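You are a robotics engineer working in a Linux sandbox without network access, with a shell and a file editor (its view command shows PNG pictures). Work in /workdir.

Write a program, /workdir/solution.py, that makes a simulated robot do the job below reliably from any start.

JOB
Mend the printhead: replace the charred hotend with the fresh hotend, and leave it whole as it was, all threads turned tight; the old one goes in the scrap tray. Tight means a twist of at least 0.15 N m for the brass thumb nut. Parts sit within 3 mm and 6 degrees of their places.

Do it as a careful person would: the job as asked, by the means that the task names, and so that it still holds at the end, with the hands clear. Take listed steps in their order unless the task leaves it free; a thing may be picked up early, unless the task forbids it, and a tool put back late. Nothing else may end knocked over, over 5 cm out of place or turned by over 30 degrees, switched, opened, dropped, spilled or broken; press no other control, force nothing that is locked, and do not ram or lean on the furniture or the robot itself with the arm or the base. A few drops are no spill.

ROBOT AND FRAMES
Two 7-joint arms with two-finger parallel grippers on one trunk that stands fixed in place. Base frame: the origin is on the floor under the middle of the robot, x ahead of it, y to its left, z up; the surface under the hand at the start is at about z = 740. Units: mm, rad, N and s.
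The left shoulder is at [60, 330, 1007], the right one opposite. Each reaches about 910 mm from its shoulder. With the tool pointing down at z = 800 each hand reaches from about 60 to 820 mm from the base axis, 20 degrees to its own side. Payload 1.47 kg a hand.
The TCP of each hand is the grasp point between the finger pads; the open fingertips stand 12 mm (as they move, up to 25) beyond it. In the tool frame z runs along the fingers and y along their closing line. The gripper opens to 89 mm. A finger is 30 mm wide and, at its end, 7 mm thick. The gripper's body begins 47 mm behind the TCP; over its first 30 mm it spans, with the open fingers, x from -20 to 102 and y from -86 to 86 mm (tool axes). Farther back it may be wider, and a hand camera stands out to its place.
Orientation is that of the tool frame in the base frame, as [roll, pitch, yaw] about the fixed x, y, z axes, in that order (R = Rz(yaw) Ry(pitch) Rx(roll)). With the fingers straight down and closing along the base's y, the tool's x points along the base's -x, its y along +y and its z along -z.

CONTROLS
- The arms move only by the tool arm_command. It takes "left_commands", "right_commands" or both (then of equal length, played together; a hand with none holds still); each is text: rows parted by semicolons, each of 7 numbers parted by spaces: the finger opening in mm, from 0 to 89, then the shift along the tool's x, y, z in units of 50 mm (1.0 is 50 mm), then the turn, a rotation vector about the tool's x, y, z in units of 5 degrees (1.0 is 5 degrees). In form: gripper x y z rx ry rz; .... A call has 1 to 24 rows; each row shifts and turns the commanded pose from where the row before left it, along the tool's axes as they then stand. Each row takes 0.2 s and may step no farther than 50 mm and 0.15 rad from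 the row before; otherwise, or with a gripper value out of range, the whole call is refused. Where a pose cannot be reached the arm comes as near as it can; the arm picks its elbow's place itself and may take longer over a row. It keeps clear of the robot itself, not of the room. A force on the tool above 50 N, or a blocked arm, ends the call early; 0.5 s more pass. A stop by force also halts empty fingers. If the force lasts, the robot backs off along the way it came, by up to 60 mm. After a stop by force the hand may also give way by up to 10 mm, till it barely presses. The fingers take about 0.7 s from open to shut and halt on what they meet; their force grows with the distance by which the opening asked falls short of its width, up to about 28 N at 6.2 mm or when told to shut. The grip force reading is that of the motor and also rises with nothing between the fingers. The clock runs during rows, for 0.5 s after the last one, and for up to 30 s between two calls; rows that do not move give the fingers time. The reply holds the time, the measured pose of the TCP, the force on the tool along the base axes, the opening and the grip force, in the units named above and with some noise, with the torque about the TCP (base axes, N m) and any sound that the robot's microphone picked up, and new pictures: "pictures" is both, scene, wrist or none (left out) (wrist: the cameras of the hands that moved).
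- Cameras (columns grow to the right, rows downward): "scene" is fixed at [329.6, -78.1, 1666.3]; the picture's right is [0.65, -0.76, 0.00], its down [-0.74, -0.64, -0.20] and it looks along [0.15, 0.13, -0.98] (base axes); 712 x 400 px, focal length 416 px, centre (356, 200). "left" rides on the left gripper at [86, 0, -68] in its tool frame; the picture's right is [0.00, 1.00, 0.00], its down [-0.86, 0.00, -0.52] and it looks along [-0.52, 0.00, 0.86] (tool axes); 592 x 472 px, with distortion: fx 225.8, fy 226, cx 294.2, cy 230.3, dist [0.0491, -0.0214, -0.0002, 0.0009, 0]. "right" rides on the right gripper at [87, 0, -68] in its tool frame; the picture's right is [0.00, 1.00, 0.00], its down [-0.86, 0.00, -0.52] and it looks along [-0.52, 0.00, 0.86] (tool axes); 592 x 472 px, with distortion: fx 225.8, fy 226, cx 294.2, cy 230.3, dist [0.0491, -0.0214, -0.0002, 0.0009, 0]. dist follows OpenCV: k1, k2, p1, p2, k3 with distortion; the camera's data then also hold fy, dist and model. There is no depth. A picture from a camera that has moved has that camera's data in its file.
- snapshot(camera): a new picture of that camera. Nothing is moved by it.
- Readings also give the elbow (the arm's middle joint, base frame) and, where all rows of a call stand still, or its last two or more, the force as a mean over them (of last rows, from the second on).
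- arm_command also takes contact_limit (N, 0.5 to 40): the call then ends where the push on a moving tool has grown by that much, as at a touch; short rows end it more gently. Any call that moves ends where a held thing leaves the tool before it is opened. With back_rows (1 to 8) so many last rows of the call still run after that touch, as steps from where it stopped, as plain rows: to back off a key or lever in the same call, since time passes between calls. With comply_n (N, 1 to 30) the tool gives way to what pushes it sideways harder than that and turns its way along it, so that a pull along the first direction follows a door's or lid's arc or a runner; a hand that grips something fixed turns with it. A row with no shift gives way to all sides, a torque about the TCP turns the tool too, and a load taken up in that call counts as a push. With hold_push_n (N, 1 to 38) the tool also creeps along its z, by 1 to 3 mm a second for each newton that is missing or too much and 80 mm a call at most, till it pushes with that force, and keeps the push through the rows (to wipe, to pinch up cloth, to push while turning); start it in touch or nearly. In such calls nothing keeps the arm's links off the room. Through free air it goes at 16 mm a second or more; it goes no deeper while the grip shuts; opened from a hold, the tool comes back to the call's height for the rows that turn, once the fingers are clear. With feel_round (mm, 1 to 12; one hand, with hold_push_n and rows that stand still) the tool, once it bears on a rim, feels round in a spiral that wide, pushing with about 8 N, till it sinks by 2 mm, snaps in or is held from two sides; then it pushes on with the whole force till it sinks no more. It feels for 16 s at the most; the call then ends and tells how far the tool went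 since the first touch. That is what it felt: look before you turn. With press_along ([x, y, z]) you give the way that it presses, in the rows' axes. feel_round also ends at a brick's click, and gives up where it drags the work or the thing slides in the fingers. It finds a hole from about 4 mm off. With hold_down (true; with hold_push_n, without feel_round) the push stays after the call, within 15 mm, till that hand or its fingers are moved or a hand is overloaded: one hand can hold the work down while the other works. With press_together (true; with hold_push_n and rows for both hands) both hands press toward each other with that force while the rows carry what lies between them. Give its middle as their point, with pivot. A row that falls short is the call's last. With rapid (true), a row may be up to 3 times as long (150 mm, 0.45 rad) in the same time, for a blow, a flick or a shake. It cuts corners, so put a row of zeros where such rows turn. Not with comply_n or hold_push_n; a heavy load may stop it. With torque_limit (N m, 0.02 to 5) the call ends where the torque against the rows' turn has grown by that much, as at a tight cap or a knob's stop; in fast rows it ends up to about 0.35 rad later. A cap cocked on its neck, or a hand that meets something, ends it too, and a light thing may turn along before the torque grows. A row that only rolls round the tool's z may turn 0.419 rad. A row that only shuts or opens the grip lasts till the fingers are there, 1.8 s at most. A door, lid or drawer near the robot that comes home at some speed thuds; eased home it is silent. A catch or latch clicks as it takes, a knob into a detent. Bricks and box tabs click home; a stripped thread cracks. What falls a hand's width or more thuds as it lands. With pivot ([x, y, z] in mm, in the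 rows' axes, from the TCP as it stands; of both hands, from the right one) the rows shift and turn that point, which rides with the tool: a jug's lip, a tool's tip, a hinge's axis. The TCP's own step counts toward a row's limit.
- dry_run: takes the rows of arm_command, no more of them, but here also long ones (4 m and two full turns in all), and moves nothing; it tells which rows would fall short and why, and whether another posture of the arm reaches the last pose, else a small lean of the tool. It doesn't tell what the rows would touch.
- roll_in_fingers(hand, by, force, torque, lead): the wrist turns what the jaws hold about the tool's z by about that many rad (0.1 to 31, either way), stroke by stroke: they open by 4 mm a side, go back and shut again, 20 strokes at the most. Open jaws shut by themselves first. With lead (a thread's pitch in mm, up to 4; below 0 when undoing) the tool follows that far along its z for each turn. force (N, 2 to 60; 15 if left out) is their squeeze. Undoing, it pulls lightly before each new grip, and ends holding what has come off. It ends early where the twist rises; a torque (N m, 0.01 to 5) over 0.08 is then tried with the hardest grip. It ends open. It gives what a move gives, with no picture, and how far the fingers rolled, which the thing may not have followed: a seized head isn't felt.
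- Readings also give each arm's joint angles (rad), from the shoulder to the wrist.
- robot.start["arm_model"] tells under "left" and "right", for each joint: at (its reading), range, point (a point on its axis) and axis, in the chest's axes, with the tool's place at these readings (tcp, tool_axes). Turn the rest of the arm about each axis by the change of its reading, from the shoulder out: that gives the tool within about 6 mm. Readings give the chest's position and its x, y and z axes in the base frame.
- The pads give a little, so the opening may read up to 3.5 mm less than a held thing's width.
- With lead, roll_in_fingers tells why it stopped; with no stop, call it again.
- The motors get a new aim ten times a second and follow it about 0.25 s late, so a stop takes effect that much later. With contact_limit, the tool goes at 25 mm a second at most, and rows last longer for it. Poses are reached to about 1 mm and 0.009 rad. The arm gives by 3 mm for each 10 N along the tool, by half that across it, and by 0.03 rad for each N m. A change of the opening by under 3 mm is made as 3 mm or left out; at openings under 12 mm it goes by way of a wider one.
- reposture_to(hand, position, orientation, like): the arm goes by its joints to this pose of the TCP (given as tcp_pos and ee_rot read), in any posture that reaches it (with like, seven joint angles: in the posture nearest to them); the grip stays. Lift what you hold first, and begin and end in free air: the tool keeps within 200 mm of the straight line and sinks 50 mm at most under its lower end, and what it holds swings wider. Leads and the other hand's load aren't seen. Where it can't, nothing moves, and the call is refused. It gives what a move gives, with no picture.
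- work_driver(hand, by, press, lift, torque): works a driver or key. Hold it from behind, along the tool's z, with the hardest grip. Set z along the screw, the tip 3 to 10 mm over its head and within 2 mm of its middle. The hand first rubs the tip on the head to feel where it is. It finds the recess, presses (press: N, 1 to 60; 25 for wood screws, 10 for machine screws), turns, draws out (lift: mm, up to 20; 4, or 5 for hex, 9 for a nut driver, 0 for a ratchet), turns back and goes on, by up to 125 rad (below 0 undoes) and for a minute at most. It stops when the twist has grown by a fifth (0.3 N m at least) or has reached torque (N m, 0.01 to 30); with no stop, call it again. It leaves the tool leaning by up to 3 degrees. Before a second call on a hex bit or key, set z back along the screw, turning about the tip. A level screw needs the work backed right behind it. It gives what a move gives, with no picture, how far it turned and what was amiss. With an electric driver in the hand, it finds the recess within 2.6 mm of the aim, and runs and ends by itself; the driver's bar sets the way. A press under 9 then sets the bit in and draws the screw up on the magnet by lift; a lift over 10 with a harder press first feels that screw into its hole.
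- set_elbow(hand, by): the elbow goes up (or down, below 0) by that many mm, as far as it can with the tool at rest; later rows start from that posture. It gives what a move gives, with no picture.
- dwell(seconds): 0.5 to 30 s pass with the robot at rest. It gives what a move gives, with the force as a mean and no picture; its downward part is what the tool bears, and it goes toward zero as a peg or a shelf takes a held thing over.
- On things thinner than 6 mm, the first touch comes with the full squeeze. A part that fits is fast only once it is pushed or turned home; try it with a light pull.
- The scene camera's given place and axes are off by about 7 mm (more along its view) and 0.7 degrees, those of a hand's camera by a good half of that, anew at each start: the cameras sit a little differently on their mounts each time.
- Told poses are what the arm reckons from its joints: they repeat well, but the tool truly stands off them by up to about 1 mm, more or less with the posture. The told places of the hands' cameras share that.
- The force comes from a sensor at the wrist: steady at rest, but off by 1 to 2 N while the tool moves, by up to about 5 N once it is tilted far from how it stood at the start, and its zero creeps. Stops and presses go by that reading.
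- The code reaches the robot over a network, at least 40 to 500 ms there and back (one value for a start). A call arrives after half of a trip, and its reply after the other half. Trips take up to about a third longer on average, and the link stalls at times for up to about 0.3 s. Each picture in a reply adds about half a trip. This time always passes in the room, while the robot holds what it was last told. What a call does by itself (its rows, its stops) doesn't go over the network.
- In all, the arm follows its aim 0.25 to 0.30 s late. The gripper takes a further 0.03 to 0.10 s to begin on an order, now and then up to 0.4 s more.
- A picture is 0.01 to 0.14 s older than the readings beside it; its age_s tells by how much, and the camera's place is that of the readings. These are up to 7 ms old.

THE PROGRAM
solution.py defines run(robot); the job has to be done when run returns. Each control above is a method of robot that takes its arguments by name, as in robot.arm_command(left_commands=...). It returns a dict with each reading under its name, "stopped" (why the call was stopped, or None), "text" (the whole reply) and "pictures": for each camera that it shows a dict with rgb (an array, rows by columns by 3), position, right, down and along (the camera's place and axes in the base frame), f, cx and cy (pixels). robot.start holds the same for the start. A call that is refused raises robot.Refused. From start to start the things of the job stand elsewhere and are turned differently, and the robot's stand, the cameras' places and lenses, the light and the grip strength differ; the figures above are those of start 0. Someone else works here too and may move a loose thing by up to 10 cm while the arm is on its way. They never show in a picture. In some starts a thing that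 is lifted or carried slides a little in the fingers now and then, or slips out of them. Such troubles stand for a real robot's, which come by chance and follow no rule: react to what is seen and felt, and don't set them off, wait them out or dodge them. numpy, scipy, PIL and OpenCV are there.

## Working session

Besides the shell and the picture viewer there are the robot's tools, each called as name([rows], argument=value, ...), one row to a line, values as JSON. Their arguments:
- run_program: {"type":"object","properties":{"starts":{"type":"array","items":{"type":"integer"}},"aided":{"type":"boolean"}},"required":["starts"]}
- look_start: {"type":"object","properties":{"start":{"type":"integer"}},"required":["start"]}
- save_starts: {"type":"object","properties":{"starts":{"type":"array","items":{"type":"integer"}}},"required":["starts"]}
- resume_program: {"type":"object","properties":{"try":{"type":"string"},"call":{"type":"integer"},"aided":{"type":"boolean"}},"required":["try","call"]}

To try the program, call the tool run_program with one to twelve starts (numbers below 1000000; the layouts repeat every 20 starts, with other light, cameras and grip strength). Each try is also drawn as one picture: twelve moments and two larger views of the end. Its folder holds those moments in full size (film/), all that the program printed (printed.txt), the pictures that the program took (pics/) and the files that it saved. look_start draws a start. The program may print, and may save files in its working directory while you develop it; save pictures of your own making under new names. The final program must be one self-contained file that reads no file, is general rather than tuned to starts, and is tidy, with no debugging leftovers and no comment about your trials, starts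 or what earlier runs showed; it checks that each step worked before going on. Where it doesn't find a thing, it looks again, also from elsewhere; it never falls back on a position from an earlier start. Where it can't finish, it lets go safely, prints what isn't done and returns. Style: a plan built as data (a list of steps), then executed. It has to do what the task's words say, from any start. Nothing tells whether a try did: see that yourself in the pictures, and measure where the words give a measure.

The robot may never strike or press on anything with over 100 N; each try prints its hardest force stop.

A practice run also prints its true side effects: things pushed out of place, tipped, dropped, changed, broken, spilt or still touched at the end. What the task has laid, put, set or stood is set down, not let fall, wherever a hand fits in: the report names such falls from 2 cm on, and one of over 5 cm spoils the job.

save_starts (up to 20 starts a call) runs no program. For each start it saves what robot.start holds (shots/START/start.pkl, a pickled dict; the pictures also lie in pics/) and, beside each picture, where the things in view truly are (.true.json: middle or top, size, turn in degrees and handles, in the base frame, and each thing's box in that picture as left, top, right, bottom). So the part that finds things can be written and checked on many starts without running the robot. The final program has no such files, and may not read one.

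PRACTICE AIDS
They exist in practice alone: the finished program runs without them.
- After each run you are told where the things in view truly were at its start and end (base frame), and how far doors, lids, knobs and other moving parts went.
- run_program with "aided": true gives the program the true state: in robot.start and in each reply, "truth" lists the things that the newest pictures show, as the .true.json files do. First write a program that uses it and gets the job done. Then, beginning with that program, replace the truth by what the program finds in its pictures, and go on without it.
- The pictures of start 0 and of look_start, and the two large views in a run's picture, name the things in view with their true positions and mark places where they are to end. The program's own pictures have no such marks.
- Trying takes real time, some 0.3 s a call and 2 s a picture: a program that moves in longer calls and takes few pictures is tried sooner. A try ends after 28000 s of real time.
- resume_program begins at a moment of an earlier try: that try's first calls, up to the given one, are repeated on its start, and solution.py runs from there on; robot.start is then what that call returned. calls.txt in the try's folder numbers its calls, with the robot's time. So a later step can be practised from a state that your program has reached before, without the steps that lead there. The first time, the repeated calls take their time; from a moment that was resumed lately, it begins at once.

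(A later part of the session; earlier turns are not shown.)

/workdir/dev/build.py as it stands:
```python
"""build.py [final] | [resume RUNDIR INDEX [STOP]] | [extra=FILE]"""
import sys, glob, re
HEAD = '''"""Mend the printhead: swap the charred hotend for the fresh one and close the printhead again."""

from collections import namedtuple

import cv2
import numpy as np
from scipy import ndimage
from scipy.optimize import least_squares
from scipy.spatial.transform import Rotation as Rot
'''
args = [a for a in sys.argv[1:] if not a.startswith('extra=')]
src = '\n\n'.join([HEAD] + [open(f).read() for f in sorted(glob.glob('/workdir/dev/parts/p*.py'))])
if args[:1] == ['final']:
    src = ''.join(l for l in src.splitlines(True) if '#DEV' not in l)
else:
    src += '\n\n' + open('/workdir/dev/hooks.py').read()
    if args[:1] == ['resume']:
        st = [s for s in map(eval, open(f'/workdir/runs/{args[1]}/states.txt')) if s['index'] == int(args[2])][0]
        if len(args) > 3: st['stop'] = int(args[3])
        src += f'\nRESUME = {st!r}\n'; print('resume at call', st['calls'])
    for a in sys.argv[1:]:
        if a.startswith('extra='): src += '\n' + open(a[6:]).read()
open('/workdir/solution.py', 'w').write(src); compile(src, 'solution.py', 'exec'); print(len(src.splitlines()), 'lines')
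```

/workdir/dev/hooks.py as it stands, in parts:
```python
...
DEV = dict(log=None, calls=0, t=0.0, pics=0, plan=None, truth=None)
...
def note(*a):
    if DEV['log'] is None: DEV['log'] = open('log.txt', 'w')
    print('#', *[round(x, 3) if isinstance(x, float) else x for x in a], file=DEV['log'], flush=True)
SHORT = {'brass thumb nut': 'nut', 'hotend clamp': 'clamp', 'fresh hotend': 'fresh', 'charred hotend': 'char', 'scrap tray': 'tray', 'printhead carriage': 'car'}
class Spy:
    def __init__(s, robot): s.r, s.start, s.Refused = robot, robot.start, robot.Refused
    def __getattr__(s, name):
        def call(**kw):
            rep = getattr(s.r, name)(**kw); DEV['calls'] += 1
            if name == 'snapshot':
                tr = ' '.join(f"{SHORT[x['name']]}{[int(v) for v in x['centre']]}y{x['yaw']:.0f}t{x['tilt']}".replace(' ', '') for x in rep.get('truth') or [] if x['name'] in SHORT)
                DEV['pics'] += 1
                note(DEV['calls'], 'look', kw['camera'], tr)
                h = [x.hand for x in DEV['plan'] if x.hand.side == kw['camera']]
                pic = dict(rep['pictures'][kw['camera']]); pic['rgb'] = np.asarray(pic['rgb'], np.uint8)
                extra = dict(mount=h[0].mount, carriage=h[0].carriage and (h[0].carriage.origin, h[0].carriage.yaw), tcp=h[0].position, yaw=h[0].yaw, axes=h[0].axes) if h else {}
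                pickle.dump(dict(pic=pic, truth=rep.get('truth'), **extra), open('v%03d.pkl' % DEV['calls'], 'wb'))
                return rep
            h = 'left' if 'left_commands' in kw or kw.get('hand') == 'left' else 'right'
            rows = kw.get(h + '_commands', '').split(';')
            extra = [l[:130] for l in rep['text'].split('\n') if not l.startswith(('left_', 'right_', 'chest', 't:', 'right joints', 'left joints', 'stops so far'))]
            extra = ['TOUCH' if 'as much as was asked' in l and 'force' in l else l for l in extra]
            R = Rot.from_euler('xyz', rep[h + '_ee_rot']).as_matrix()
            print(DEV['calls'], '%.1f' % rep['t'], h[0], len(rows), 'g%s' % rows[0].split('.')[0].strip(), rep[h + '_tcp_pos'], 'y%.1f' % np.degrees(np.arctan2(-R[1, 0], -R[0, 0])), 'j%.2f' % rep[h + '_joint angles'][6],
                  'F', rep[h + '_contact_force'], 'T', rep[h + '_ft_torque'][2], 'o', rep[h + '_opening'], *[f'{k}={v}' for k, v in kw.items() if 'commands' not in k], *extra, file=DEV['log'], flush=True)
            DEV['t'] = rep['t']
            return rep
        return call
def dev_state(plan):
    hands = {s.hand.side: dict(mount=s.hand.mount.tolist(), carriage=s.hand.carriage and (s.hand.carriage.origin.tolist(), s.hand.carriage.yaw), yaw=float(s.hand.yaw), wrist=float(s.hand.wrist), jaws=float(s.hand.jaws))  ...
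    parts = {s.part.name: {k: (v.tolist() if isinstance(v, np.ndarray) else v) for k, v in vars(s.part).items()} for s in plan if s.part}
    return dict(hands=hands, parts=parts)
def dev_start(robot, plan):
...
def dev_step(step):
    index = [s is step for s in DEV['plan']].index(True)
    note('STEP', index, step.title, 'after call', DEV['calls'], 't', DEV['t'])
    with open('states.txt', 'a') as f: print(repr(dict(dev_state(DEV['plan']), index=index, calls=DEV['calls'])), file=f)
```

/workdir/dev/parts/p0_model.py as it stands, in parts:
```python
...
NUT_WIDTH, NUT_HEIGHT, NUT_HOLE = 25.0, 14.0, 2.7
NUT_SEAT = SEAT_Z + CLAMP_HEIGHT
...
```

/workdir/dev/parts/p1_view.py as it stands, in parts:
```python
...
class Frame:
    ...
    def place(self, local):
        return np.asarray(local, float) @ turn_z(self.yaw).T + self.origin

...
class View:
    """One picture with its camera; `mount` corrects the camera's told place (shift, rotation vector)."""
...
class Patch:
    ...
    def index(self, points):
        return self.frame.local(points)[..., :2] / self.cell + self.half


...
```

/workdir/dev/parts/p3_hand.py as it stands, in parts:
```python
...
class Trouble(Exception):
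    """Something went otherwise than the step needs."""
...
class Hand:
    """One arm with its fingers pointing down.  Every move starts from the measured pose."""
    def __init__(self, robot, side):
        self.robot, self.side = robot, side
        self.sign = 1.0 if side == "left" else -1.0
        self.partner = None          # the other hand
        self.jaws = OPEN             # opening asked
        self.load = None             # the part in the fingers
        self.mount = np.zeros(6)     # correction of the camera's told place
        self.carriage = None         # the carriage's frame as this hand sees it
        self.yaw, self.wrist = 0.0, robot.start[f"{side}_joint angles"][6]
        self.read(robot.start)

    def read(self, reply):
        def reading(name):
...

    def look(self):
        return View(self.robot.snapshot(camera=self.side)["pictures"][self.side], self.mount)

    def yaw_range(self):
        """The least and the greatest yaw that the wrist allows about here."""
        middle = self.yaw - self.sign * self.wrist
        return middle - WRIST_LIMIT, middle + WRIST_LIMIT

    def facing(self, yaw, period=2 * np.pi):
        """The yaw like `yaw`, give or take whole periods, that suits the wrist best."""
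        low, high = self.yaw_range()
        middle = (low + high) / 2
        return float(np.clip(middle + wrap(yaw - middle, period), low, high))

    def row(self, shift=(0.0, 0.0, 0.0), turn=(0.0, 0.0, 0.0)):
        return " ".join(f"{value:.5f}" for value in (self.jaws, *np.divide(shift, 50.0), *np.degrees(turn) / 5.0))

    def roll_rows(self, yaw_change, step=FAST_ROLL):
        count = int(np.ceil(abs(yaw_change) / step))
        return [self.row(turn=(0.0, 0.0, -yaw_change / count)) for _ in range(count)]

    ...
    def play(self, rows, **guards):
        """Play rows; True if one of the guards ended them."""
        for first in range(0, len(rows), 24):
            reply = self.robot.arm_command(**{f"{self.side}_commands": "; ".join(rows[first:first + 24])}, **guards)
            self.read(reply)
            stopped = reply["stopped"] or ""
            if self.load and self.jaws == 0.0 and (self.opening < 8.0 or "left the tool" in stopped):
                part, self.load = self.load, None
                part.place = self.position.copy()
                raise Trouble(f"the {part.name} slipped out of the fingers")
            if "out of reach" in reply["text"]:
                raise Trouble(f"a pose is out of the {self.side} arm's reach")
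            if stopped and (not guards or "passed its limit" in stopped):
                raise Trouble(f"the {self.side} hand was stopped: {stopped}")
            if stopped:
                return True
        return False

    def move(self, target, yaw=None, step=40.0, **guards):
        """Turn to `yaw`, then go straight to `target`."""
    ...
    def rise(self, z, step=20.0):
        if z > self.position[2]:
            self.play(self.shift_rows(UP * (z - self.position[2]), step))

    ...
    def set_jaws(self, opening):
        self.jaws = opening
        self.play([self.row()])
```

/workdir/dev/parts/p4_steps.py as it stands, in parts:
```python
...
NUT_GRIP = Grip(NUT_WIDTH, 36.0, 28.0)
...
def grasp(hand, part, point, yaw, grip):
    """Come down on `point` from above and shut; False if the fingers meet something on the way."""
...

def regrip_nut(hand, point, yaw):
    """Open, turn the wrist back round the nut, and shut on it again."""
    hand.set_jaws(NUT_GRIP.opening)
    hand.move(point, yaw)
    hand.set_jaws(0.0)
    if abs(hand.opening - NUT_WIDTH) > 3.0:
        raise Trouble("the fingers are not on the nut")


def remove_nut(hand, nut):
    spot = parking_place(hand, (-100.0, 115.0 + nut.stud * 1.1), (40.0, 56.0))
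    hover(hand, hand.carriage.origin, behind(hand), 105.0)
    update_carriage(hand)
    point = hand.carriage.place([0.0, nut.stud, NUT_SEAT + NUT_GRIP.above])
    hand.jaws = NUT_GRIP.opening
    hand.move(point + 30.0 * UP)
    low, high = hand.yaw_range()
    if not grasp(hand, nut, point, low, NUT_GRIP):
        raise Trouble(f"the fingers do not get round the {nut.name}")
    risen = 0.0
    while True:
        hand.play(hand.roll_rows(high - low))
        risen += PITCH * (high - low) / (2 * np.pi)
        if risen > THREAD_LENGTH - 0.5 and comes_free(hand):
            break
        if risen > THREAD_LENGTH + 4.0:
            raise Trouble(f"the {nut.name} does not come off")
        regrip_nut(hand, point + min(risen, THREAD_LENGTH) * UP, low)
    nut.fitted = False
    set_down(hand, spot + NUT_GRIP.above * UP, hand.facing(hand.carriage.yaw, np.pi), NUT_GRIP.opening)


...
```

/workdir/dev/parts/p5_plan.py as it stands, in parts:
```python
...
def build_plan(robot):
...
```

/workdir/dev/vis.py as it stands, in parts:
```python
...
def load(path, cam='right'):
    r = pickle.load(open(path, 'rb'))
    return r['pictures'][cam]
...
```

```bash
cd /workdir/dev; cat > ed.py <<'E'
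def sub(p, a, b, new):
    p='/workdir/dev/'+p; s=open(p).read(); i=s.index(a); j=s.index(b,i) if b else len(s)
    open(p,'w').write(s[:i]+new+s[j:])
def rep(p, old, new):
    p='/workdir/dev/'+p; s=open(p).read(); assert s.count(old)==1,(old,s.count(old)); open(p,'w').write(s.replace(old,new))
E
python3 - <<'E'
from ed import *
p='parts/p3_hand.py'
rep(p,'''        self.read(robot.start)
''','''        self.read(robot.start)
        self.camera = (robot.start["pictures"][side]["position"] - self.position) @ self.axes
''')
sub(p,'    def look(self):','    def yaw_range','''    def look(self):
        """A picture at rest, its place reckoned from the tool's, so that seeing and moving agree."""
        reply = self.robot.arm_command(**{f"{self.side}_commands": self.row()}, pictures="wrist")
        self.read(reply)
        self.check_load()
        return View(dict(reply["pictures"][self.side], position=self.position + self.axes @ self.camera), self.mount)

    def check_load(self):
        if self.load and self.jaws == 0.0 and self.opening < 8.0:
            part, self.load = self.load, None
            part.place = self.position.copy()
            raise Trouble(f"the {part.name} slipped out of the fingers")

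''')
sub(p,'            if self.load and self.jaws == 0.0 and (self.opening','            if "out of reach"','''            self.check_load()
''')
p='parts/p4_steps.py'
sub(p,'def regrip_nut','def remove_nut','''def regrip_nut(hand, point, yaw):
    """Open, turn the wrist back round the nut, centre on it and shut again."""
    hand.jaws = NUT_GRIP.opening
    hand.play([hand.row()] + hand.roll_rows(yaw - hand.yaw))
    hand.move(hand.position + (point - hand.position) * [0.5, 0.5, 1.0])
    hand.set_jaws(0.0)
    if abs(hand.opening - NUT_WIDTH) > 3.0:
        raise Trouble("the fingers are not on the nut")


''')
sub('hooks.py',"class Spy:","def dev_state",'''def truths(rep): return ' '.join(f"{SHORT[x['name']]}{[int(v) for v in x['centre']]}y{x['yaw']:.0f}t{x['tilt']}".replace(' ', '') for x in rep.get('truth') or [] if x['name'] in SHORT)
class Spy:
    def __init__(s, robot): s.r, s.start, s.Refused = robot, robot.start, robot.Refused
    def __getattr__(s, name):
        def call(**kw):
            rep = getattr(s.r, name)(**kw); DEV['calls'] += 1; DEV['rep'] = rep
            if name == 'snapshot':
                note(DEV['calls'], 'look', kw['camera'], truths(rep)); return rep
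            h = 'left' if 'left_commands' in kw or kw.get('hand') == 'left' else 'right'
            rows = kw.get(h + '_commands', '').split(';')
            extra = [l[:130] for l in rep['text'].split('\\n') if not l.startswith(('left_', 'right_', 'chest', 't:', 'right joints', 'left joints', 'stops so far'))]
            extra = ['TOUCH' if 'as much as was asked' in l and 'force' in l else l for l in extra]
            R = Rot.from_euler('xyz', rep[h + '_ee_rot']).as_matrix(); DEV['t'] = rep['t']
            if 'pictures' in kw:
                note(DEV['calls'], 'look', h[0], rep[h + '_tcp_pos'], truths(rep)); return rep
            print(DEV['calls'], '%.1f' % rep['t'], h[0], len(rows), 'g%s' % rows[0].split('.')[0].strip(), rep[h + '_tcp_pos'], 'y%.1f' % np.degrees(np.arctan2(-R[1, 0], -R[0, 0])), 'j%.2f' % rep[h + '_joint angles'][6],
                  'F', rep[h + '_contact_force'], 'T', rep[h + '_ft_torque'][2], 'o', rep[h + '_opening'], *[f'{k}={v}' for k, v in kw.items() if 'commands' not in k], *extra, file=DEV['log'], flush=True)
            return rep
        return call
_look = Hand.look
def _spy_look(h):
    v = _look(h)
    pic = dict(v.picture); pic['rgb'] = np.asarray(pic['rgb'], np.uint8)
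    pickle.dump(dict(pic=pic, told=DEV['rep']['pictures'][h.side]['position'], truth=DEV['rep'].get('truth'), mount=h.mount, carriage=h.carriage and (h.carriage.origin, h.carriage.yaw), tcp=h.position, yaw=h.yaw, axes=h.axes, side=h.side, load=h.load and h.load.name), open('v%03d.pkl' % DEV['calls'], 'wb'))
    return v
Hand.look = _spy_look
''')
E
cat > /tmp/x1.py <<'E'
def run(robot):
    plan = dev_start(robot, build_plan(robot))
    for s in plan[:2]: dev_step(s); s.action(s.hand, s.part)
    h, nut = plan[1].hand, plan[1].part
    note('RES carriage', h.carriage.origin, h.mount[:3])
    point = h.carriage.place([0.0, nut.stud, NUT_SEAT + NUT_GRIP.above])
    grasp(h, nut, point, -np.pi, NUT_GRIP); h.load = None
    def ny(): return [x['yaw'] for x in DEV['rep']['truth'] if 'nut' in x['name'] and x['centre'][1] < h.carriage.origin[1]][0]
    def sweep(tag, step, n):
        out = []
        for k in range(n):
            h.play(h.roll_rows(step) + [h.row()]); out.append('%.0f/%.0f/%.2f' % (np.degrees(h.yaw) + 180, ny(), h.twist))
        note('RES', tag, 'grip', DEV['rep']['right_gripper_force'], *out)
    sweep('undo', 0.05, 9); sweep('tight', -0.07, 20)
    h.read(h.robot.roll_in_fingers(hand='right', by=1.0, torque=0.3, lead=1.0)); h.jaws = 36
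    note('RES roll', [l for l in DEV['rep']['text'].split('\n') if not l.startswith(('left', 'right_', 'chest'))], ny())
    h.set_jaws(0.0); sweep('undo', 0.05, 9); h.set_jaws(36.); h.rise(860)
E
python3 build.py extra=/tmp/x1.py
```

```text
1051 lines
```

run_program(starts=[15,8], aided=true)

```text
start 15: the program ran to its end; ended at 98 s after 63 calls; force stops 0; side effects: none; picture: runs/010_start15/film.png
truly, at the start (base frame, mm): fresh hotend middle [558.0, -160.0, 760.0], turned 22.0 degrees; hotend clamp middle [590.0, 70.0, 783.0], turned -90.0 degrees; brass thumb nut middle [590.0, 97.0, 797.0], turned -90.0 degrees; brass thumb nut middle [590.0, 43.0, 797.0], turned -90.0 degrees; charred hotend middle [566.0, 70.0, 776.0], turned -90.0 degrees; scrap top [590.0, 260.0, 753.0], turned -90.0 degrees; scrap tray middle [590.0, 260.0, 761.0], turned -90.0 degrees; printhead carriage middle [590.0, 70.0, 776.0], turned -90.0 degrees; printhead service board middle [590.0, 70.0, 752.0], turned -90.0 degrees
truly, at the end (base frame, mm): fresh hotend middle [558.0, -160.0, 760.0], turned 22.0 degrees; hotend clamp middle [590.0, 70.0, 783.0], turned -90.0 degrees; brass thumb nut middle [590.0, 97.0, 797.0], turned -90.0 degrees; brass thumb nut middle [590.0, 43.0, 797.0], turned -77.0 degrees; charred hotend middle [566.0, 70.0, 776.0], turned -90.0 degrees; scrap top [590.0, 260.0, 753.0], turned -90.0 degrees; printhead carriage middle [590.0, 70.0, 776.0], turned -90.0 degrees; printhead service board middle [590.0, 70.0, 752.0], turned -90.0 degrees; scrap tray middle [590.0, 260.0, 761.0], turned -90.0 degrees; printhead leaflet middle [855.0, 70.0, 873.0], turned -90.0 degrees

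start 8: the program ran to its end; ended at 84 s after 63 calls; force stops 0; side effects: none; picture: runs/010_start8/film.png
truly, at the start (base frame, mm): fresh hotend middle [637.0, -228.0, 760.0], turned 180.0 degrees; hotend clamp middle [590.0, -30.0, 783.0], turned -90.0 degrees; brass thumb nut middle [590.0, -3.0, 797.0], turned -90.0 degrees; brass thumb nut middle [590.0, -57.0, 797.0], turned -90.0 degrees; charred hotend middle [566.0, -30.0, 776.0], turned -90.0 degrees; scrap top [590.0, 160.0, 753.0], turned -90.0 degrees; scrap tray middle [590.0, 160.0, 761.0], turned -90.0 degrees; printhead carriage middle [590.0, -30.0, 776.0], turned -90.0 degrees; printhead service board middle [590.0, -30.0, 752.0], turned -90.0 degrees
truly, at the end (base frame, mm): fresh hotend middle [637.0, -228.0, 760.0], turned 180.0 degrees; hotend clamp middle [590.0, -30.0, 783.0], turned -90.0 degrees; brass thumb nut middle [590.0, -3.0, 797.0], turned -90.0 degrees; brass thumb nut middle [590.0, -57.0, 797.0], turned -77.0 degrees; charred hotend middle [566.0, -30.0, 776.0], turned -90.0 degrees; scrap top [590.0, 160.0, 753.0], turned -90.0 degrees; printhead carriage middle [590.0, -30.0, 776.0], turned -90.0 degrees; printhead service board middle [590.0, -30.0, 752.0], turned -90.0 degrees; scrap tray middle [590.0, 160.0, 761.0], turned -90.0 degrees; printhead leaflet middle [896.0, -1.0, 873.0], turned -90.0 degrees
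```

```bash
cd /workdir/runs; grep RES 010_start*/log.txt -h | cut -c6-
```

```text
 carriage [589.63  69.76 749.  ] [1.13 3.52 0.21]
 undo grip 28.0 2/-90/-0.16 5/-90/-0.04 8/-90/-0.10 11/-90/-0.07 14/-89/-0.12 17/-88/-0.13 20/-85/-0.16 23/-82/-0.13 26/-79/-0.10
 tight grip 28.0 22/-82/0.14 18/-85/0.20 14/-87/0.23 10/-90/0.22 6/-91/0.26 2/-92/0.18 -2/-92/0.11 -6/-92/0.13 -10/-92/0.08 -14/-92/0.14 -18/-92/0.23 -22/-92/0.22 -26/-92/0.14 -30/-92/0.13 -34/-93/0.18 -38/-93/0.23 -42/-93/0.27 -46/-93/0.16 -50/-93/0.13 -54/-93/0.07
 roll ['t: 84.0', 'fingers rolled: 0.506', 'strokes: 2', 'stopped: the twist at the wrist rose to the torque asked for'] -94.0
 undo grip 27.8 -84/-94/-0.10 -81/-94/-0.14 -78/-93/-0.22 -75/-91/-0.23 -72/-88/-0.21 -69/-86/-0.10 -67/-83/-0.09 -64/-80/-0.10 -61/-77/-0.05
 carriage [589.25 -30.21 749.1 ] [-0.94 -4.31  2.03]
 undo grip 27.7 2/-90/-0.12 5/-90/-0.13 8/-90/-0.11 11/-90/-0.10 14/-90/-0.16 17/-88/-0.13 19/-85/-0.06 23/-82/-0.11 25/-79/-0.06
 tight grip 27.9 22/-82/0.12 18/-85/0.20 14/-88/0.23 10/-90/0.18 6/-91/0.21 2/-92/0.15 -2/-92/0.18 -6/-92/0.14 -10/-92/0.09 -14/-92/0.12 -18/-92/0.19 -22/-93/0.23 -26/-93/0.17 -30/-93/0.09 -34/-93/0.16 -38/-93/0.24 -42/-93/0.28 -46/-94/0.20 -50/-94/0.13 -54/-94/0.10
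 roll ['t: 71.0', 'fingers rolled: 0.995', 'strokes: 1'] -94.0
 undo grip 28.2 -109/-94/-0.15 -107/-94/-0.16 -104/-94/-0.21 -101/-92/-0.20 -98/-89/-0.19 -95/-86/-0.13 -92/-83/-0.13 -89/-80/-0.09 -87/-78/-0.09
```

```bash
cd /workdir/dev; wc -l parts/*.py; cat parts/p0_model.py parts/p1_view.py
```

```text
   23 parts/p0_model.py
  148 parts/p1_view.py
  179 parts/p2_find.py
   74 parts/p2b_find.py
  127 parts/p3_hand.py
  352 parts/p4_steps.py
   50 parts/p5_plan.py
  953 total
# ---------------------------------------------------------------------------
# Shapes of the parts (mm).  Carriage frame: origin on the board under the
# clamp's middle, x from the nozzle toward the motor, z up.
# ---------------------------------------------------------------------------

BOARD_HEIGHT = 749.0                 # first guess; felt by touch before any part is gripped
STUD_Y, STUD_TOP = 27.0, 54.0
SEAT_Z = 27.0                        # hotend axis and underside of the clamp
SEAT_X = -24.0                       # hotend middle
CLAMP_LENGTH, CLAMP_HEIGHT, CLAMP_HOLE = 69.0, 14.0, 3.0
NUT_WIDTH, NUT_HEIGHT, NUT_HOLE = 25.0, 14.0, 2.7
NUT_SEAT = SEAT_Z + CLAMP_HEIGHT
NUT_TOP = NUT_SEAT + NUT_HEIGHT
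PITCH = 1.0
MOTOR_SCREWS = np.array([[x, y, 37.1] for x in (27.5, 58.5) for y in (-15.5, 15.5)])
WHEEL_BOLTS = np.array([[-52.2, y, 21.7] for y in (-35.0, 35.0)])
NUT_TOPS = np.array([[0.0, y, NUT_TOP] for y in (-STUD_Y, STUD_Y)])

# Hotend frame: origin in its middle, x from the nozzle toward the collet.
SINK_RADIUS, HEATER_RADIUS, HEATER_X, NECK_X = 11.0, 8.0, -20.5, 24.0
FINS = -10.4 + 3.1 * np.arange(9)

TRAY_SIZE, TRAY_FLOOR, TRAY_RIM = np.array([110.0, 130.0]), 4.0, 25.0
# ---------------------------------------------------------------------------
# Camera geometry
# ---------------------------------------------------------------------------

def turn_z(angle):
    return Rot.from_euler("z", angle).as_matrix()


def wrap(angle, period=2 * np.pi):
    return (angle + period / 2) % period - period / 2


def at_height(point, z):
    return np.array([point[0], point[1], z], float)


class Frame:
    """An upright frame: an origin and a turn about the vertical."""

    def __init__(self, origin, yaw=0.0):
        self.origin, self.yaw = np.array(origin, float), float(yaw)

    def place(self, local):
        return np.asarray(local, float) @ turn_z(self.yaw).T + self.origin

    def local(self, point):
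        return (np.asarray(point, float) - self.origin) @ turn_z(self.yaw)


class View:
    """One picture with its camera; `mount` corrects the camera's told place (shift, rotation vector)."""

    def __init__(self, picture, mount=None):
        self.picture = picture
        self.rgb = np.asarray(picture["rgb"], np.float32)[..., :3]
        self.focal = np.array([picture["f"], picture.get("fy", picture["f"])], float)
        self.centre = np.array([picture["cx"], picture["cy"]], float)
        self.dist = np.array(picture.get("dist", np.zeros(5)), float)
        self.set_mount(np.zeros(6) if mount is None else mount)

    def set_mount(self, mount):
        told = np.array([self.picture[k] for k in ("right", "down", "along")], float).T
        self.position = np.array(self.picture["position"], float) + told @ mount[:3]
        self.axes = told @ Rot.from_rotvec(mount[3:]).as_matrix()

    def project(self, points):
        q = (np.asarray(points, float) - self.position) @ self.axes
        depth = np.maximum(q[..., 2], 1e-3)
        x, y = q[..., 0] / depth, q[..., 1] / depth
        k1, k2, p1, p2, k3 = self.dist
        r2 = np.minimum(x * x + y * y, 3.0)
        gain = 1 + k1 * r2 + k2 * r2 ** 2 + k3 * r2 ** 3
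        u = x * gain + 2 * p1 * x * y + p2 * (r2 + 2 * x * x)
        v = y * gain + p1 * (r2 + 2 * y * y) + 2 * p2 * x * y
        return np.stack([u, v], -1) * self.focal + self.centre

    def shows(self, points, margin=3):
        uv = self.project(points)
        size = np.array(self.rgb.shape[1::-1])
        return np.all((uv > margin) & (uv < size - 1 - margin), axis=-1)

    def on_level(self, point, z):
        """Where the line of sight through `point` meets the height z."""
        ray = np.asarray(point, float) - self.position
        return self.position + ray * (z - self.position[2]) / ray[2]

    def sample(self, points, image=None):
        uv = self.project(points).astype(np.float32)
        grid = uv if uv.ndim == 3 else uv[None]
        values = cv2.remap(self.rgb if image is None else image, grid[..., 0], grid[..., 1], cv2.INTER_CUBIC)
        return values if uv.ndim == 3 else values[0]


class Patch:
    """A level piece of a view as if seen from straight above; rows run along x, columns along y."""

    def __init__(self, view, middle, half, cell, yaw=0.0):
        self.frame, self.cell = Frame(middle, yaw), cell
        self.half = np.round(np.broadcast_to(half, 2) / cell).astype(int)
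        x, y = np.meshgrid(*[np.arange(-n, n + 1) * cell for n in self.half], indexing="ij")
        self.points = self.frame.place(np.stack([x, y, 0 * x], -1))
        self.rgb = np.clip(view.sample(self.points), 0, 255)
        self.seen = view.shows(self.points)

    def point(self, row, column):
        x, y = (np.array([row, column]) - self.half) * self.cell
        return self.frame.place([x, y, 0.0])

    def index(self, points):
        return self.frame.local(points)[..., :2] / self.cell + self.half


def peak(score):
    """Sub-cell place and value of a map's highest point."""
    index = np.unravel_index(np.argmax(score), score.shape)
    place = np.array(index, float)
    for axis in (0, 1):
        if 0 < index[axis] < score.shape[axis] - 1:
            step = np.eye(2, dtype=int)[axis]
            low, mid, high = (score[tuple(index + k * step)] for k in (-1, 0, 1))
            place[axis] += 0.5 * (low - high) / min(low - 2 * mid + high, -1e-9)
    return place, float(score[index])


def spot_scores(image, cell, radius, rim):
    """How well each cell looks like the middle of a dark disc on a brighter ground (-1 to 1)."""
    n = int(round((radius + rim) / cell))
    r = np.hypot(*np.mgrid[-n:n + 1, -n:n + 1]) * cell
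    inside = (r <= radius + rim).astype(np.float32)
    model = np.clip((r - radius) / max(0.7, cell) + 0.5, 0, 1).astype(np.float32)
    model = (model - (model * inside).sum() / inside.sum()) * inside
    image = (image - image.mean()).astype(np.float32)
    total, squares = cv2.filter2D(image, -1, inside), cv2.filter2D(image * image, -1, inside)
    spread = np.maximum(squares - total * total / inside.sum(), 0) + 16.0 * inside.sum()
    return cv2.filter2D(image, -1, model) / np.sqrt(spread * (model * model).sum())


def find_spot(view, guess, radius, rim, search, channel):
    """The best dark disc within `search` of a guess, on its level: (place, score)."""
    patch = Patch(view, guess, search + radius + rim, 0.2)
    score = spot_scores(channel(patch.rgb), patch.cell, radius, rim)
    whole = ndimage.minimum_filter(patch.seen, int(2 * radius / patch.cell))
    score[(np.linalg.norm(patch.points - guess, axis=-1) > search) | ~whole] = -1
    index, value = peak(score)
    return patch.point(*index), value


def dark_spots(patch, radius, rim, least):
    """All places in a patch that look like a hole of that radius in a warm or bright face."""
    score = spot_scores(redness(patch.rgb), patch.cell, radius, rim) * patch.seen
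    return patch.points[(score > least) & (score == ndimage.maximum_filter(score, 9))]


def grey(rgb):
    return rgb.mean(-1)


def warmth(rgb):
    return rgb[..., 0] - rgb[..., 2]


def hsv(rgb):
    h, s, v = cv2.split(cv2.cvtColor(np.ascontiguousarray(rgb / 255.0, np.float32), cv2.COLOR_RGB2HSV))
    return h, s, v


def redness(rgb):
    return rgb[..., 0]
```

```bash
cd /workdir/dev; cat parts/p2_find.py parts/p2b_find.py
```

```text
# ---------------------------------------------------------------------------
# Finding things
# ---------------------------------------------------------------------------

def colour_mask(rgb, name):
    hue, sat, value = hsv(rgb)
    if name == "board":
        return (rgb[..., 2] > 1.02 * rgb[..., 0]) & (sat < 0.5) & (value > 0.16) & (value < 0.8)
    low, high, least_sat, least_value = {
        "brass": (35, 62, 0.52, 0.2), "orange": (12, 33, 0.68, 0.28), "blue": (200, 232, 0.52, 0.2),
        "burnt": (8, 32, 0.42, 0.12), "red": (338, 369, 0.55, 0.15)}[name]
    return ((hue - low) % 360 < high - low) & (sat > least_sat) & (value > least_value)


def blobs(patch, mask, least, most):
    """The connected parts of a mask with an area in range (mm^2): (middle, area, points), largest first."""
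    count, labels, stats, middles = cv2.connectedComponentsWithStats((mask & patch.seen).astype(np.uint8))
    found = []
    for k in range(1, count):
        area = stats[k, cv2.CC_STAT_AREA] * patch.cell ** 2
        if least <= area <= most:
            found.append((patch.point(*middles[k][::-1]), area, patch.points[labels == k]))
    return sorted(found, key=lambda blob: -blob[1])


def board_share(view, middle, radius):
    """How much of a ring round `middle` shows the board."""
    points = ring(middle, radius, 72)
    return float(np.mean(colour_mask(view.sample(points)[None], "board")[0] & view.shows(points)))


def guess_carriages(view, board):
    """Rough places of the carriage: orange and brass things that have the board all round them."""
    patch = Patch(view, [560.0, 0.0, board + NUT_SEAT], (330, 520), 2.0)
    mask = colour_mask(patch.rgb, "orange") | colour_mask(patch.rgb, "brass")
    mask = ndimage.binary_closing(ndimage.binary_opening(mask), iterations=2)
    rated = [(board_share(view, view.on_level(middle, board), 100.0), at_height(middle, board))
             for middle, _, _ in blobs(patch, mask, 350, 5000)]
    return [place for share, place in sorted(rated, key=lambda item: -item[0]) if share > 0.4]


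def search_carriage(view, guess, reach=35.0):
    """The carriage's frame within `reach` of a guess, by its pattern of screws and bolts; or None."""
    n, best = int(reach / 0.5), (0.72, None)
    for rise in (0.0, -6.0, 6.0, -12.0, 12.0):
        layers = []
        for marks, radius, rim, sign in ((MOTOR_SCREWS, 2.2, 1.6, 1), (WHEEL_BOLTS, 4.0, 2.5, -1)):
            patch = Patch(view, guess + [0, 0, marks[0, 2] + rise], reach + 75, 0.5)
            score = spot_scores(sign * grey(patch.rgb), patch.cell, radius, rim) * patch.seen
            layers.append((marks, ndimage.uniform_filter(ndimage.maximum_filter(score, 5), 3)))
        for yaw in np.radians(np.arange(-180, 180, 3.0)):
            total = 0.0
            for marks, score in layers:
                for row, column in np.round((marks @ turn_z(yaw).T)[:, :2] / 0.5).astype(int) + patch.half:
                    total = total + score[row - n:row + n + 1, column - n:column + n + 1] / 6
            index, value = peak(total)
            if value > best[0]:
                best = (value, Frame(view.on_level(guess + np.r_[(index - n) * 0.5, rise], guess[2]), yaw))
    return best[1]


def carriage_marks(view, frame, search, with_nuts):
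    """Landmarks seen near where `frame` has them: (place on the carriage, pixel, weight)."""
    kinds = [(MOTOR_SCREWS, 2.2, 1.3, grey, 1.0), (WHEEL_BOLTS, 4.0, 2.0, lambda rgb: -grey(rgb), 0.35)]
    if with_nuts:
        kinds.append((NUT_TOPS, NUT_HOLE, 2.5, warmth, 0.7))
    marks = []
    for places, radius, rim, channel, weight in kinds:
        for local in places:
            point, score = find_spot(view, frame.place(local), radius, rim, search, channel)
            if score > 0.7:
                marks.append((local, view.project(point), weight))
    return marks


def fit_carriage(views, frame, mount, calibrate=False, with_nuts=False):
    """Refine the carriage's frame, and with `calibrate` the camera's mount too: (frame, mount) or None."""
    height = frame.origin[2]
    state = np.r_[frame.origin[:2], frame.yaw, mount, np.zeros(3 * len(views))]
    spread = np.r_[[50.0, 50.0, 1.0], [4.0] * 3, [0.007] * 3, [0.3] * (3 * len(views))]
    free = slice(None) if calibrate else slice(3)
    prior = np.r_[state[:3], np.zeros(len(state) - 3)]

    def residuals(values):
        state[free] = values
        current = Frame([state[0], state[1], height], state[2])
        errors = [(0.2 * (state - prior) / spread)[free]]
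        for view, marks, slack in zip(views, sightings, state[9:].reshape(-1, 3)):
            view.set_mount(state[3:9])
            errors += [(view.project(current.place(local) + slack) - pixel) * weight for local, pixel, weight in marks]
        return np.concatenate(errors)

    for search in (12.0 if calibrate else 4.0, 2.5, 1.5):
        for view in views:
            view.set_mount(state[3:9])
        sightings = [carriage_marks(view, frame, search, with_nuts) for view in views]
        if sum(len(marks) >= 4 for marks in sightings) < (3 if calibrate else 1):
            return None
        fit = least_squares(residuals, state[free].copy(), loss="soft_l1", f_scale=0.4, x_scale=spread[free])
        errors = residuals(fit.x)[len(fit.x):]
        frame = Frame([state[0], state[1], height], state[2])
    return (frame, state[3:9].copy()) if np.percentile(np.abs(errors), 75) < 0.9 else None


def hotend_edges(fresh):
    """Point pairs across the hotend's edges, upper half: (inside, outside, colour weights or None, weight)."""
    def arc(x, radius, span=55):
        angles = np.radians(np.linspace(-span, span, 7))
        return np.stack([np.full(7, x), radius * np.sin(angles), radius * np.cos(angles)], -1)

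    def side(first, last, y):
        return np.stack([np.linspace(first, last, 7), np.full(7, y), np.zeros(7)], -1)

    light, blue = np.array([1, 1, 1]) / 3, np.array([-1, 0, 1])
    edges = [(arc(x, SINK_RADIUS), arc(x + shift, SINK_RADIUS), light, 0.5) for x in FINS[:-1] for shift in (-1.55, 1.55)]
    edges.append((arc(31.0, 5.5, 80), arc(33.2, 4.3, 80), light, 3.0))
    edges.append((arc(30.2, 8.0), arc(33.2, 4.3), light, 2.0))
    for sign in (-1, 1):
        for first, last, radius, weight in ((-10.4, 14.4, 11.0, 2.5), (21.8, 26.2, 6.0, 1.0), (27.6, 30.4, 8.0, 1.0), (32, 34.5, 4.3, 0.7)):
            edges.append((side(first, last, sign * (radius - 0.6)), side(first, last, sign * (radius + 0.6)), None, weight))
        edges.append((side(-26, -16, sign * 7.4), side(-26, -16, sign * 8.6), blue if fresh else None, 2.0))
    if fresh:
        edges.append((arc(-26.0, 8.0), arc(-29.0, 8.0), blue, 2.0))
        edges.append((arc(-15.2, 8.0, 30), arc(-10.4, SINK_RADIUS, 30), blue, 1.0))
    return edges


def hotend_scores(view, poses, fresh, image=None):
    """How well the hotend's edges show at each pose (x, y, z, yaw, pitch)."""
    edges = hotend_edges(fresh)
    poses = np.atleast_2d(poses)
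    turns = Rot.from_euler("ZY", poses[:, 3:5]).as_matrix()
    toward = np.einsum("nji,nj->ni", turns, view.position - poses[:, :3])
    turns = turns @ Rot.from_euler("x", -np.arctan2(toward[:, 1:2], toward[:, 2:3])).as_matrix()
    local = np.concatenate([np.concatenate(edge[:2]) for edge in edges])
    colours = view.sample(np.einsum("nij,kj->nki", turns, local) + poses[:, None, :3], image)
    colours = colours.reshape(len(poses), len(edges), 2, 7, 3)
    steps = (colours[:, :, 0] - colours[:, :, 1]) / (colours.mean((2, 4))[..., None] + 30.0)
    total = 0.0
    for k, (_, _, channel, weight) in enumerate(edges):
        contrast = np.abs(steps[:, k]).mean(-1) if channel is None else steps[:, k] @ channel
        total = total + weight * np.tanh(2 * contrast).mean(-1)
    return total / sum(edge[3] for edge in edges)


def fit_hotend(view, pose, fresh, reach=(4.0, 3.0, 0.1), lying=True):
    """Refine a hotend pose (x, y, z, yaw, pitch) within `reach` (along, across, turn): (pose, score)."""
    pose = np.array(pose, float)
    steps = np.zeros((5, 5))
    steps[:3, :3], steps[3, 3], steps[4, 4] = turn_z(pose[3]).T, 0.04, 0.04
    grid = np.meshgrid(np.arange(-reach[0], reach[0] + 0.1, 0.5), np.arange(-reach[1], reach[1] + 0.1, 0.75),
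                       [0.0], np.arange(-reach[2], reach[2] + 0.001, 0.033) / 0.04, [0.0])
    moves = np.stack([axis.ravel() for axis in grid], -1)
    free = [0, 1, 3] if lying else [0, 1, 2, 3, 4]
    around = np.zeros((3 ** len(free), 5))
    around[:, free] = np.stack(np.meshgrid(*[[-1.0, 0.0, 1.0]] * len(free)), -1).reshape(-1, len(free))
    for size in (None, 0.6, 0.6, 0.4, 0.4, 0.3, 0.3, 0.2, 0.2, 0.1, 0.1, 0.05):
        poses = pose + (moves if size is None else around * size) @ steps
        scores = hotend_scores(view, poses, fresh)
        pose = poses[np.argmax(scores)]
    return pose, float(scores.max())


def find_hotend(view, middle, half, z, fresh):
    """The best hotend with its axis at the height z round `middle`: (pose, score), or (None, 0)."""
    patch = Patch(view, at_height(middle, z), half, 1.0)
    mask = ndimage.binary_opening(colour_mask(patch.rgb, "blue" if fresh else "burnt"))
    best = (None, 0.0)
    for tip, _, _ in blobs(patch, mask, 50, 600)[:6]:
        if board_share(view, tip, 25.0) < 0.2 and fresh:
            continue
        yaws = np.radians(np.arange(0, 360, 4.0))
        offsets = np.arange(-5.0, 5.1, 1.0) - (HEATER_X if fresh else HEATER_X - 6)
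        poses = np.array([[*(tip + turn_z(yaw) @ [along, across, 0]), yaw, 0.0]
                          for yaw in yaws for along in offsets for across in (-1.5, 0.0, 1.5)])
        pose, score = fit_hotend(view, poses[np.argmax(hotend_scores(view, poses, fresh))], fresh)
        if score > best[1]:
            best = (pose, score)
    return best
def ring(middle, radius, count=36):
    angles = np.linspace(0, 2 * np.pi, count, endpoint=False)
    return middle + radius * np.stack([np.cos(angles), np.sin(angles), 0 * angles], -1)


def find_nut(view, middle, half, z):
    """The upright nut nearest to `middle` with its top at the height z: its hole's place, or None."""
    patch = Patch(view, at_height(middle, z), half, 0.6)
    brass = colour_mask(patch.rgb, "brass")
    for place in sorted(dark_spots(patch, NUT_HOLE, 5.0, 0.7), key=lambda place: np.linalg.norm(place - middle)):
        face, rim, beyond = (redness(view.sample(ring(place, radius))) for radius in (6.0, 10.5, 15.5))
        near = np.linalg.norm(patch.points - place, axis=-1) < 20.0
        if rim.min() > 0.6 * np.median(face) > np.percentile(beyond, 15) and brass[near].mean() > 0.04:
            return find_spot(view, place, NUT_HOLE, 3.0, 1.5, redness)[0]
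    return None


def clamp_by_holes(view, frame, search):
    """Refine the frame of the clamp's top face by its two holes; None if they don't show."""
    found = [find_spot(view, frame.place([0, y, 0]), CLAMP_HOLE, 2.0, search, redness) for y in (-STUD_Y, STUD_Y)]
    (first, _), (second, _) = found
    span = second - first
    if min(score for _, score in found) < 0.6 or abs(np.linalg.norm(span) - 2 * STUD_Y) > 3.0:
        return None
    return Frame((first + second) / 2, np.arctan2(-span[0], span[1]))


def find_clamp(view, middle, half, z):
    """The clamp nearest to `middle` with its top at the height z: the frame of its top face, or None."""
    patch = Patch(view, at_height(middle, z), half, 0.6)
    holes = dark_spots(patch, CLAMP_HOLE, 2.5, 0.7)
    pairs = [(first, second) for k, first in enumerate(holes) for second in holes[:k]
             if abs(np.linalg.norm(second - first) - 2 * STUD_Y) < 2.5]
    for first, second in sorted(pairs, key=lambda pair: np.linalg.norm(sum(pair) / 2 - middle)):
        bar = view.sample(first + np.linspace(0.15, 0.85, 20)[:, None] * (second - first))
        if redness(bar).min() > 0.7 * redness(bar).max() and np.median(warmth(bar)) > 0.15 * redness(bar).max():
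            span = second - first
            return clamp_by_holes(view, Frame((first + second) / 2, np.arctan2(-span[0], span[1])), 1.5)
    return None


def find_tray(view, board):
    """The scrap tray's frame on the board with x along its length, or None."""
    patch = Patch(view, [560.0, 0.0, board + TRAY_RIM], (330, 560), 2.0)
    mask = ndimage.binary_fill_holes(ndimage.binary_closing(colour_mask(patch.rgb, "red"), iterations=3))
    for _, _, points in blobs(patch, mask, 6000, 24000):
        middle, sides, angle = cv2.minAreaRect(points[:, :2].astype(np.float32))
        if np.all(np.abs(np.sort(sides) - TRAY_SIZE - 8.0) < 18.0):
            return Frame([*middle, board], np.radians(angle + (90.0 if sides[1] > sides[0] else 0.0)))
    return None


def bare_board(patch):
    """Which cells of a patch at the board's height show nothing but the smooth, even board."""
    board = colour_mask(patch.rgb, "board") & patch.seen
    if board.sum() < 100:
        return board
    usual = np.median(patch.rgb[board], axis=0)
    light = grey(patch.rgb) / usual.mean()
    tint = np.linalg.norm(patch.rgb / np.maximum(light, 0.01)[..., None] - usual, axis=-1) / usual.mean()
    rough = ndimage.morphological_gradient(ndimage.gaussian_filter(light, 0.6), 3) > 0.2
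    covered = ndimage.binary_closing(rough | (light < 0.45) | (light > 1.7) | (tint > 0.25), np.ones((5, 5)))
    labels, _ = ndimage.label(patch.seen & ~covered)
    return (labels > 0) & (np.bincount(labels.ravel())[labels] * patch.cell ** 2 > 2500)


def free_spot(view, wish, size, yaw, reach=110.0):
    """The place nearest to `wish` where a rectangle of that size and yaw lies on bare board, or None."""
    patch = Patch(view, wish, reach + np.array(size) / 2, 1.5, yaw)
    fits = ndimage.minimum_filter(bare_board(patch), [int(side / patch.cell) | 1 for side in size], mode="constant")
    if not fits.any():
        return None
    places = patch.points[fits]
    return places[np.argmin(np.linalg.norm(places - wish, axis=-1))]
```

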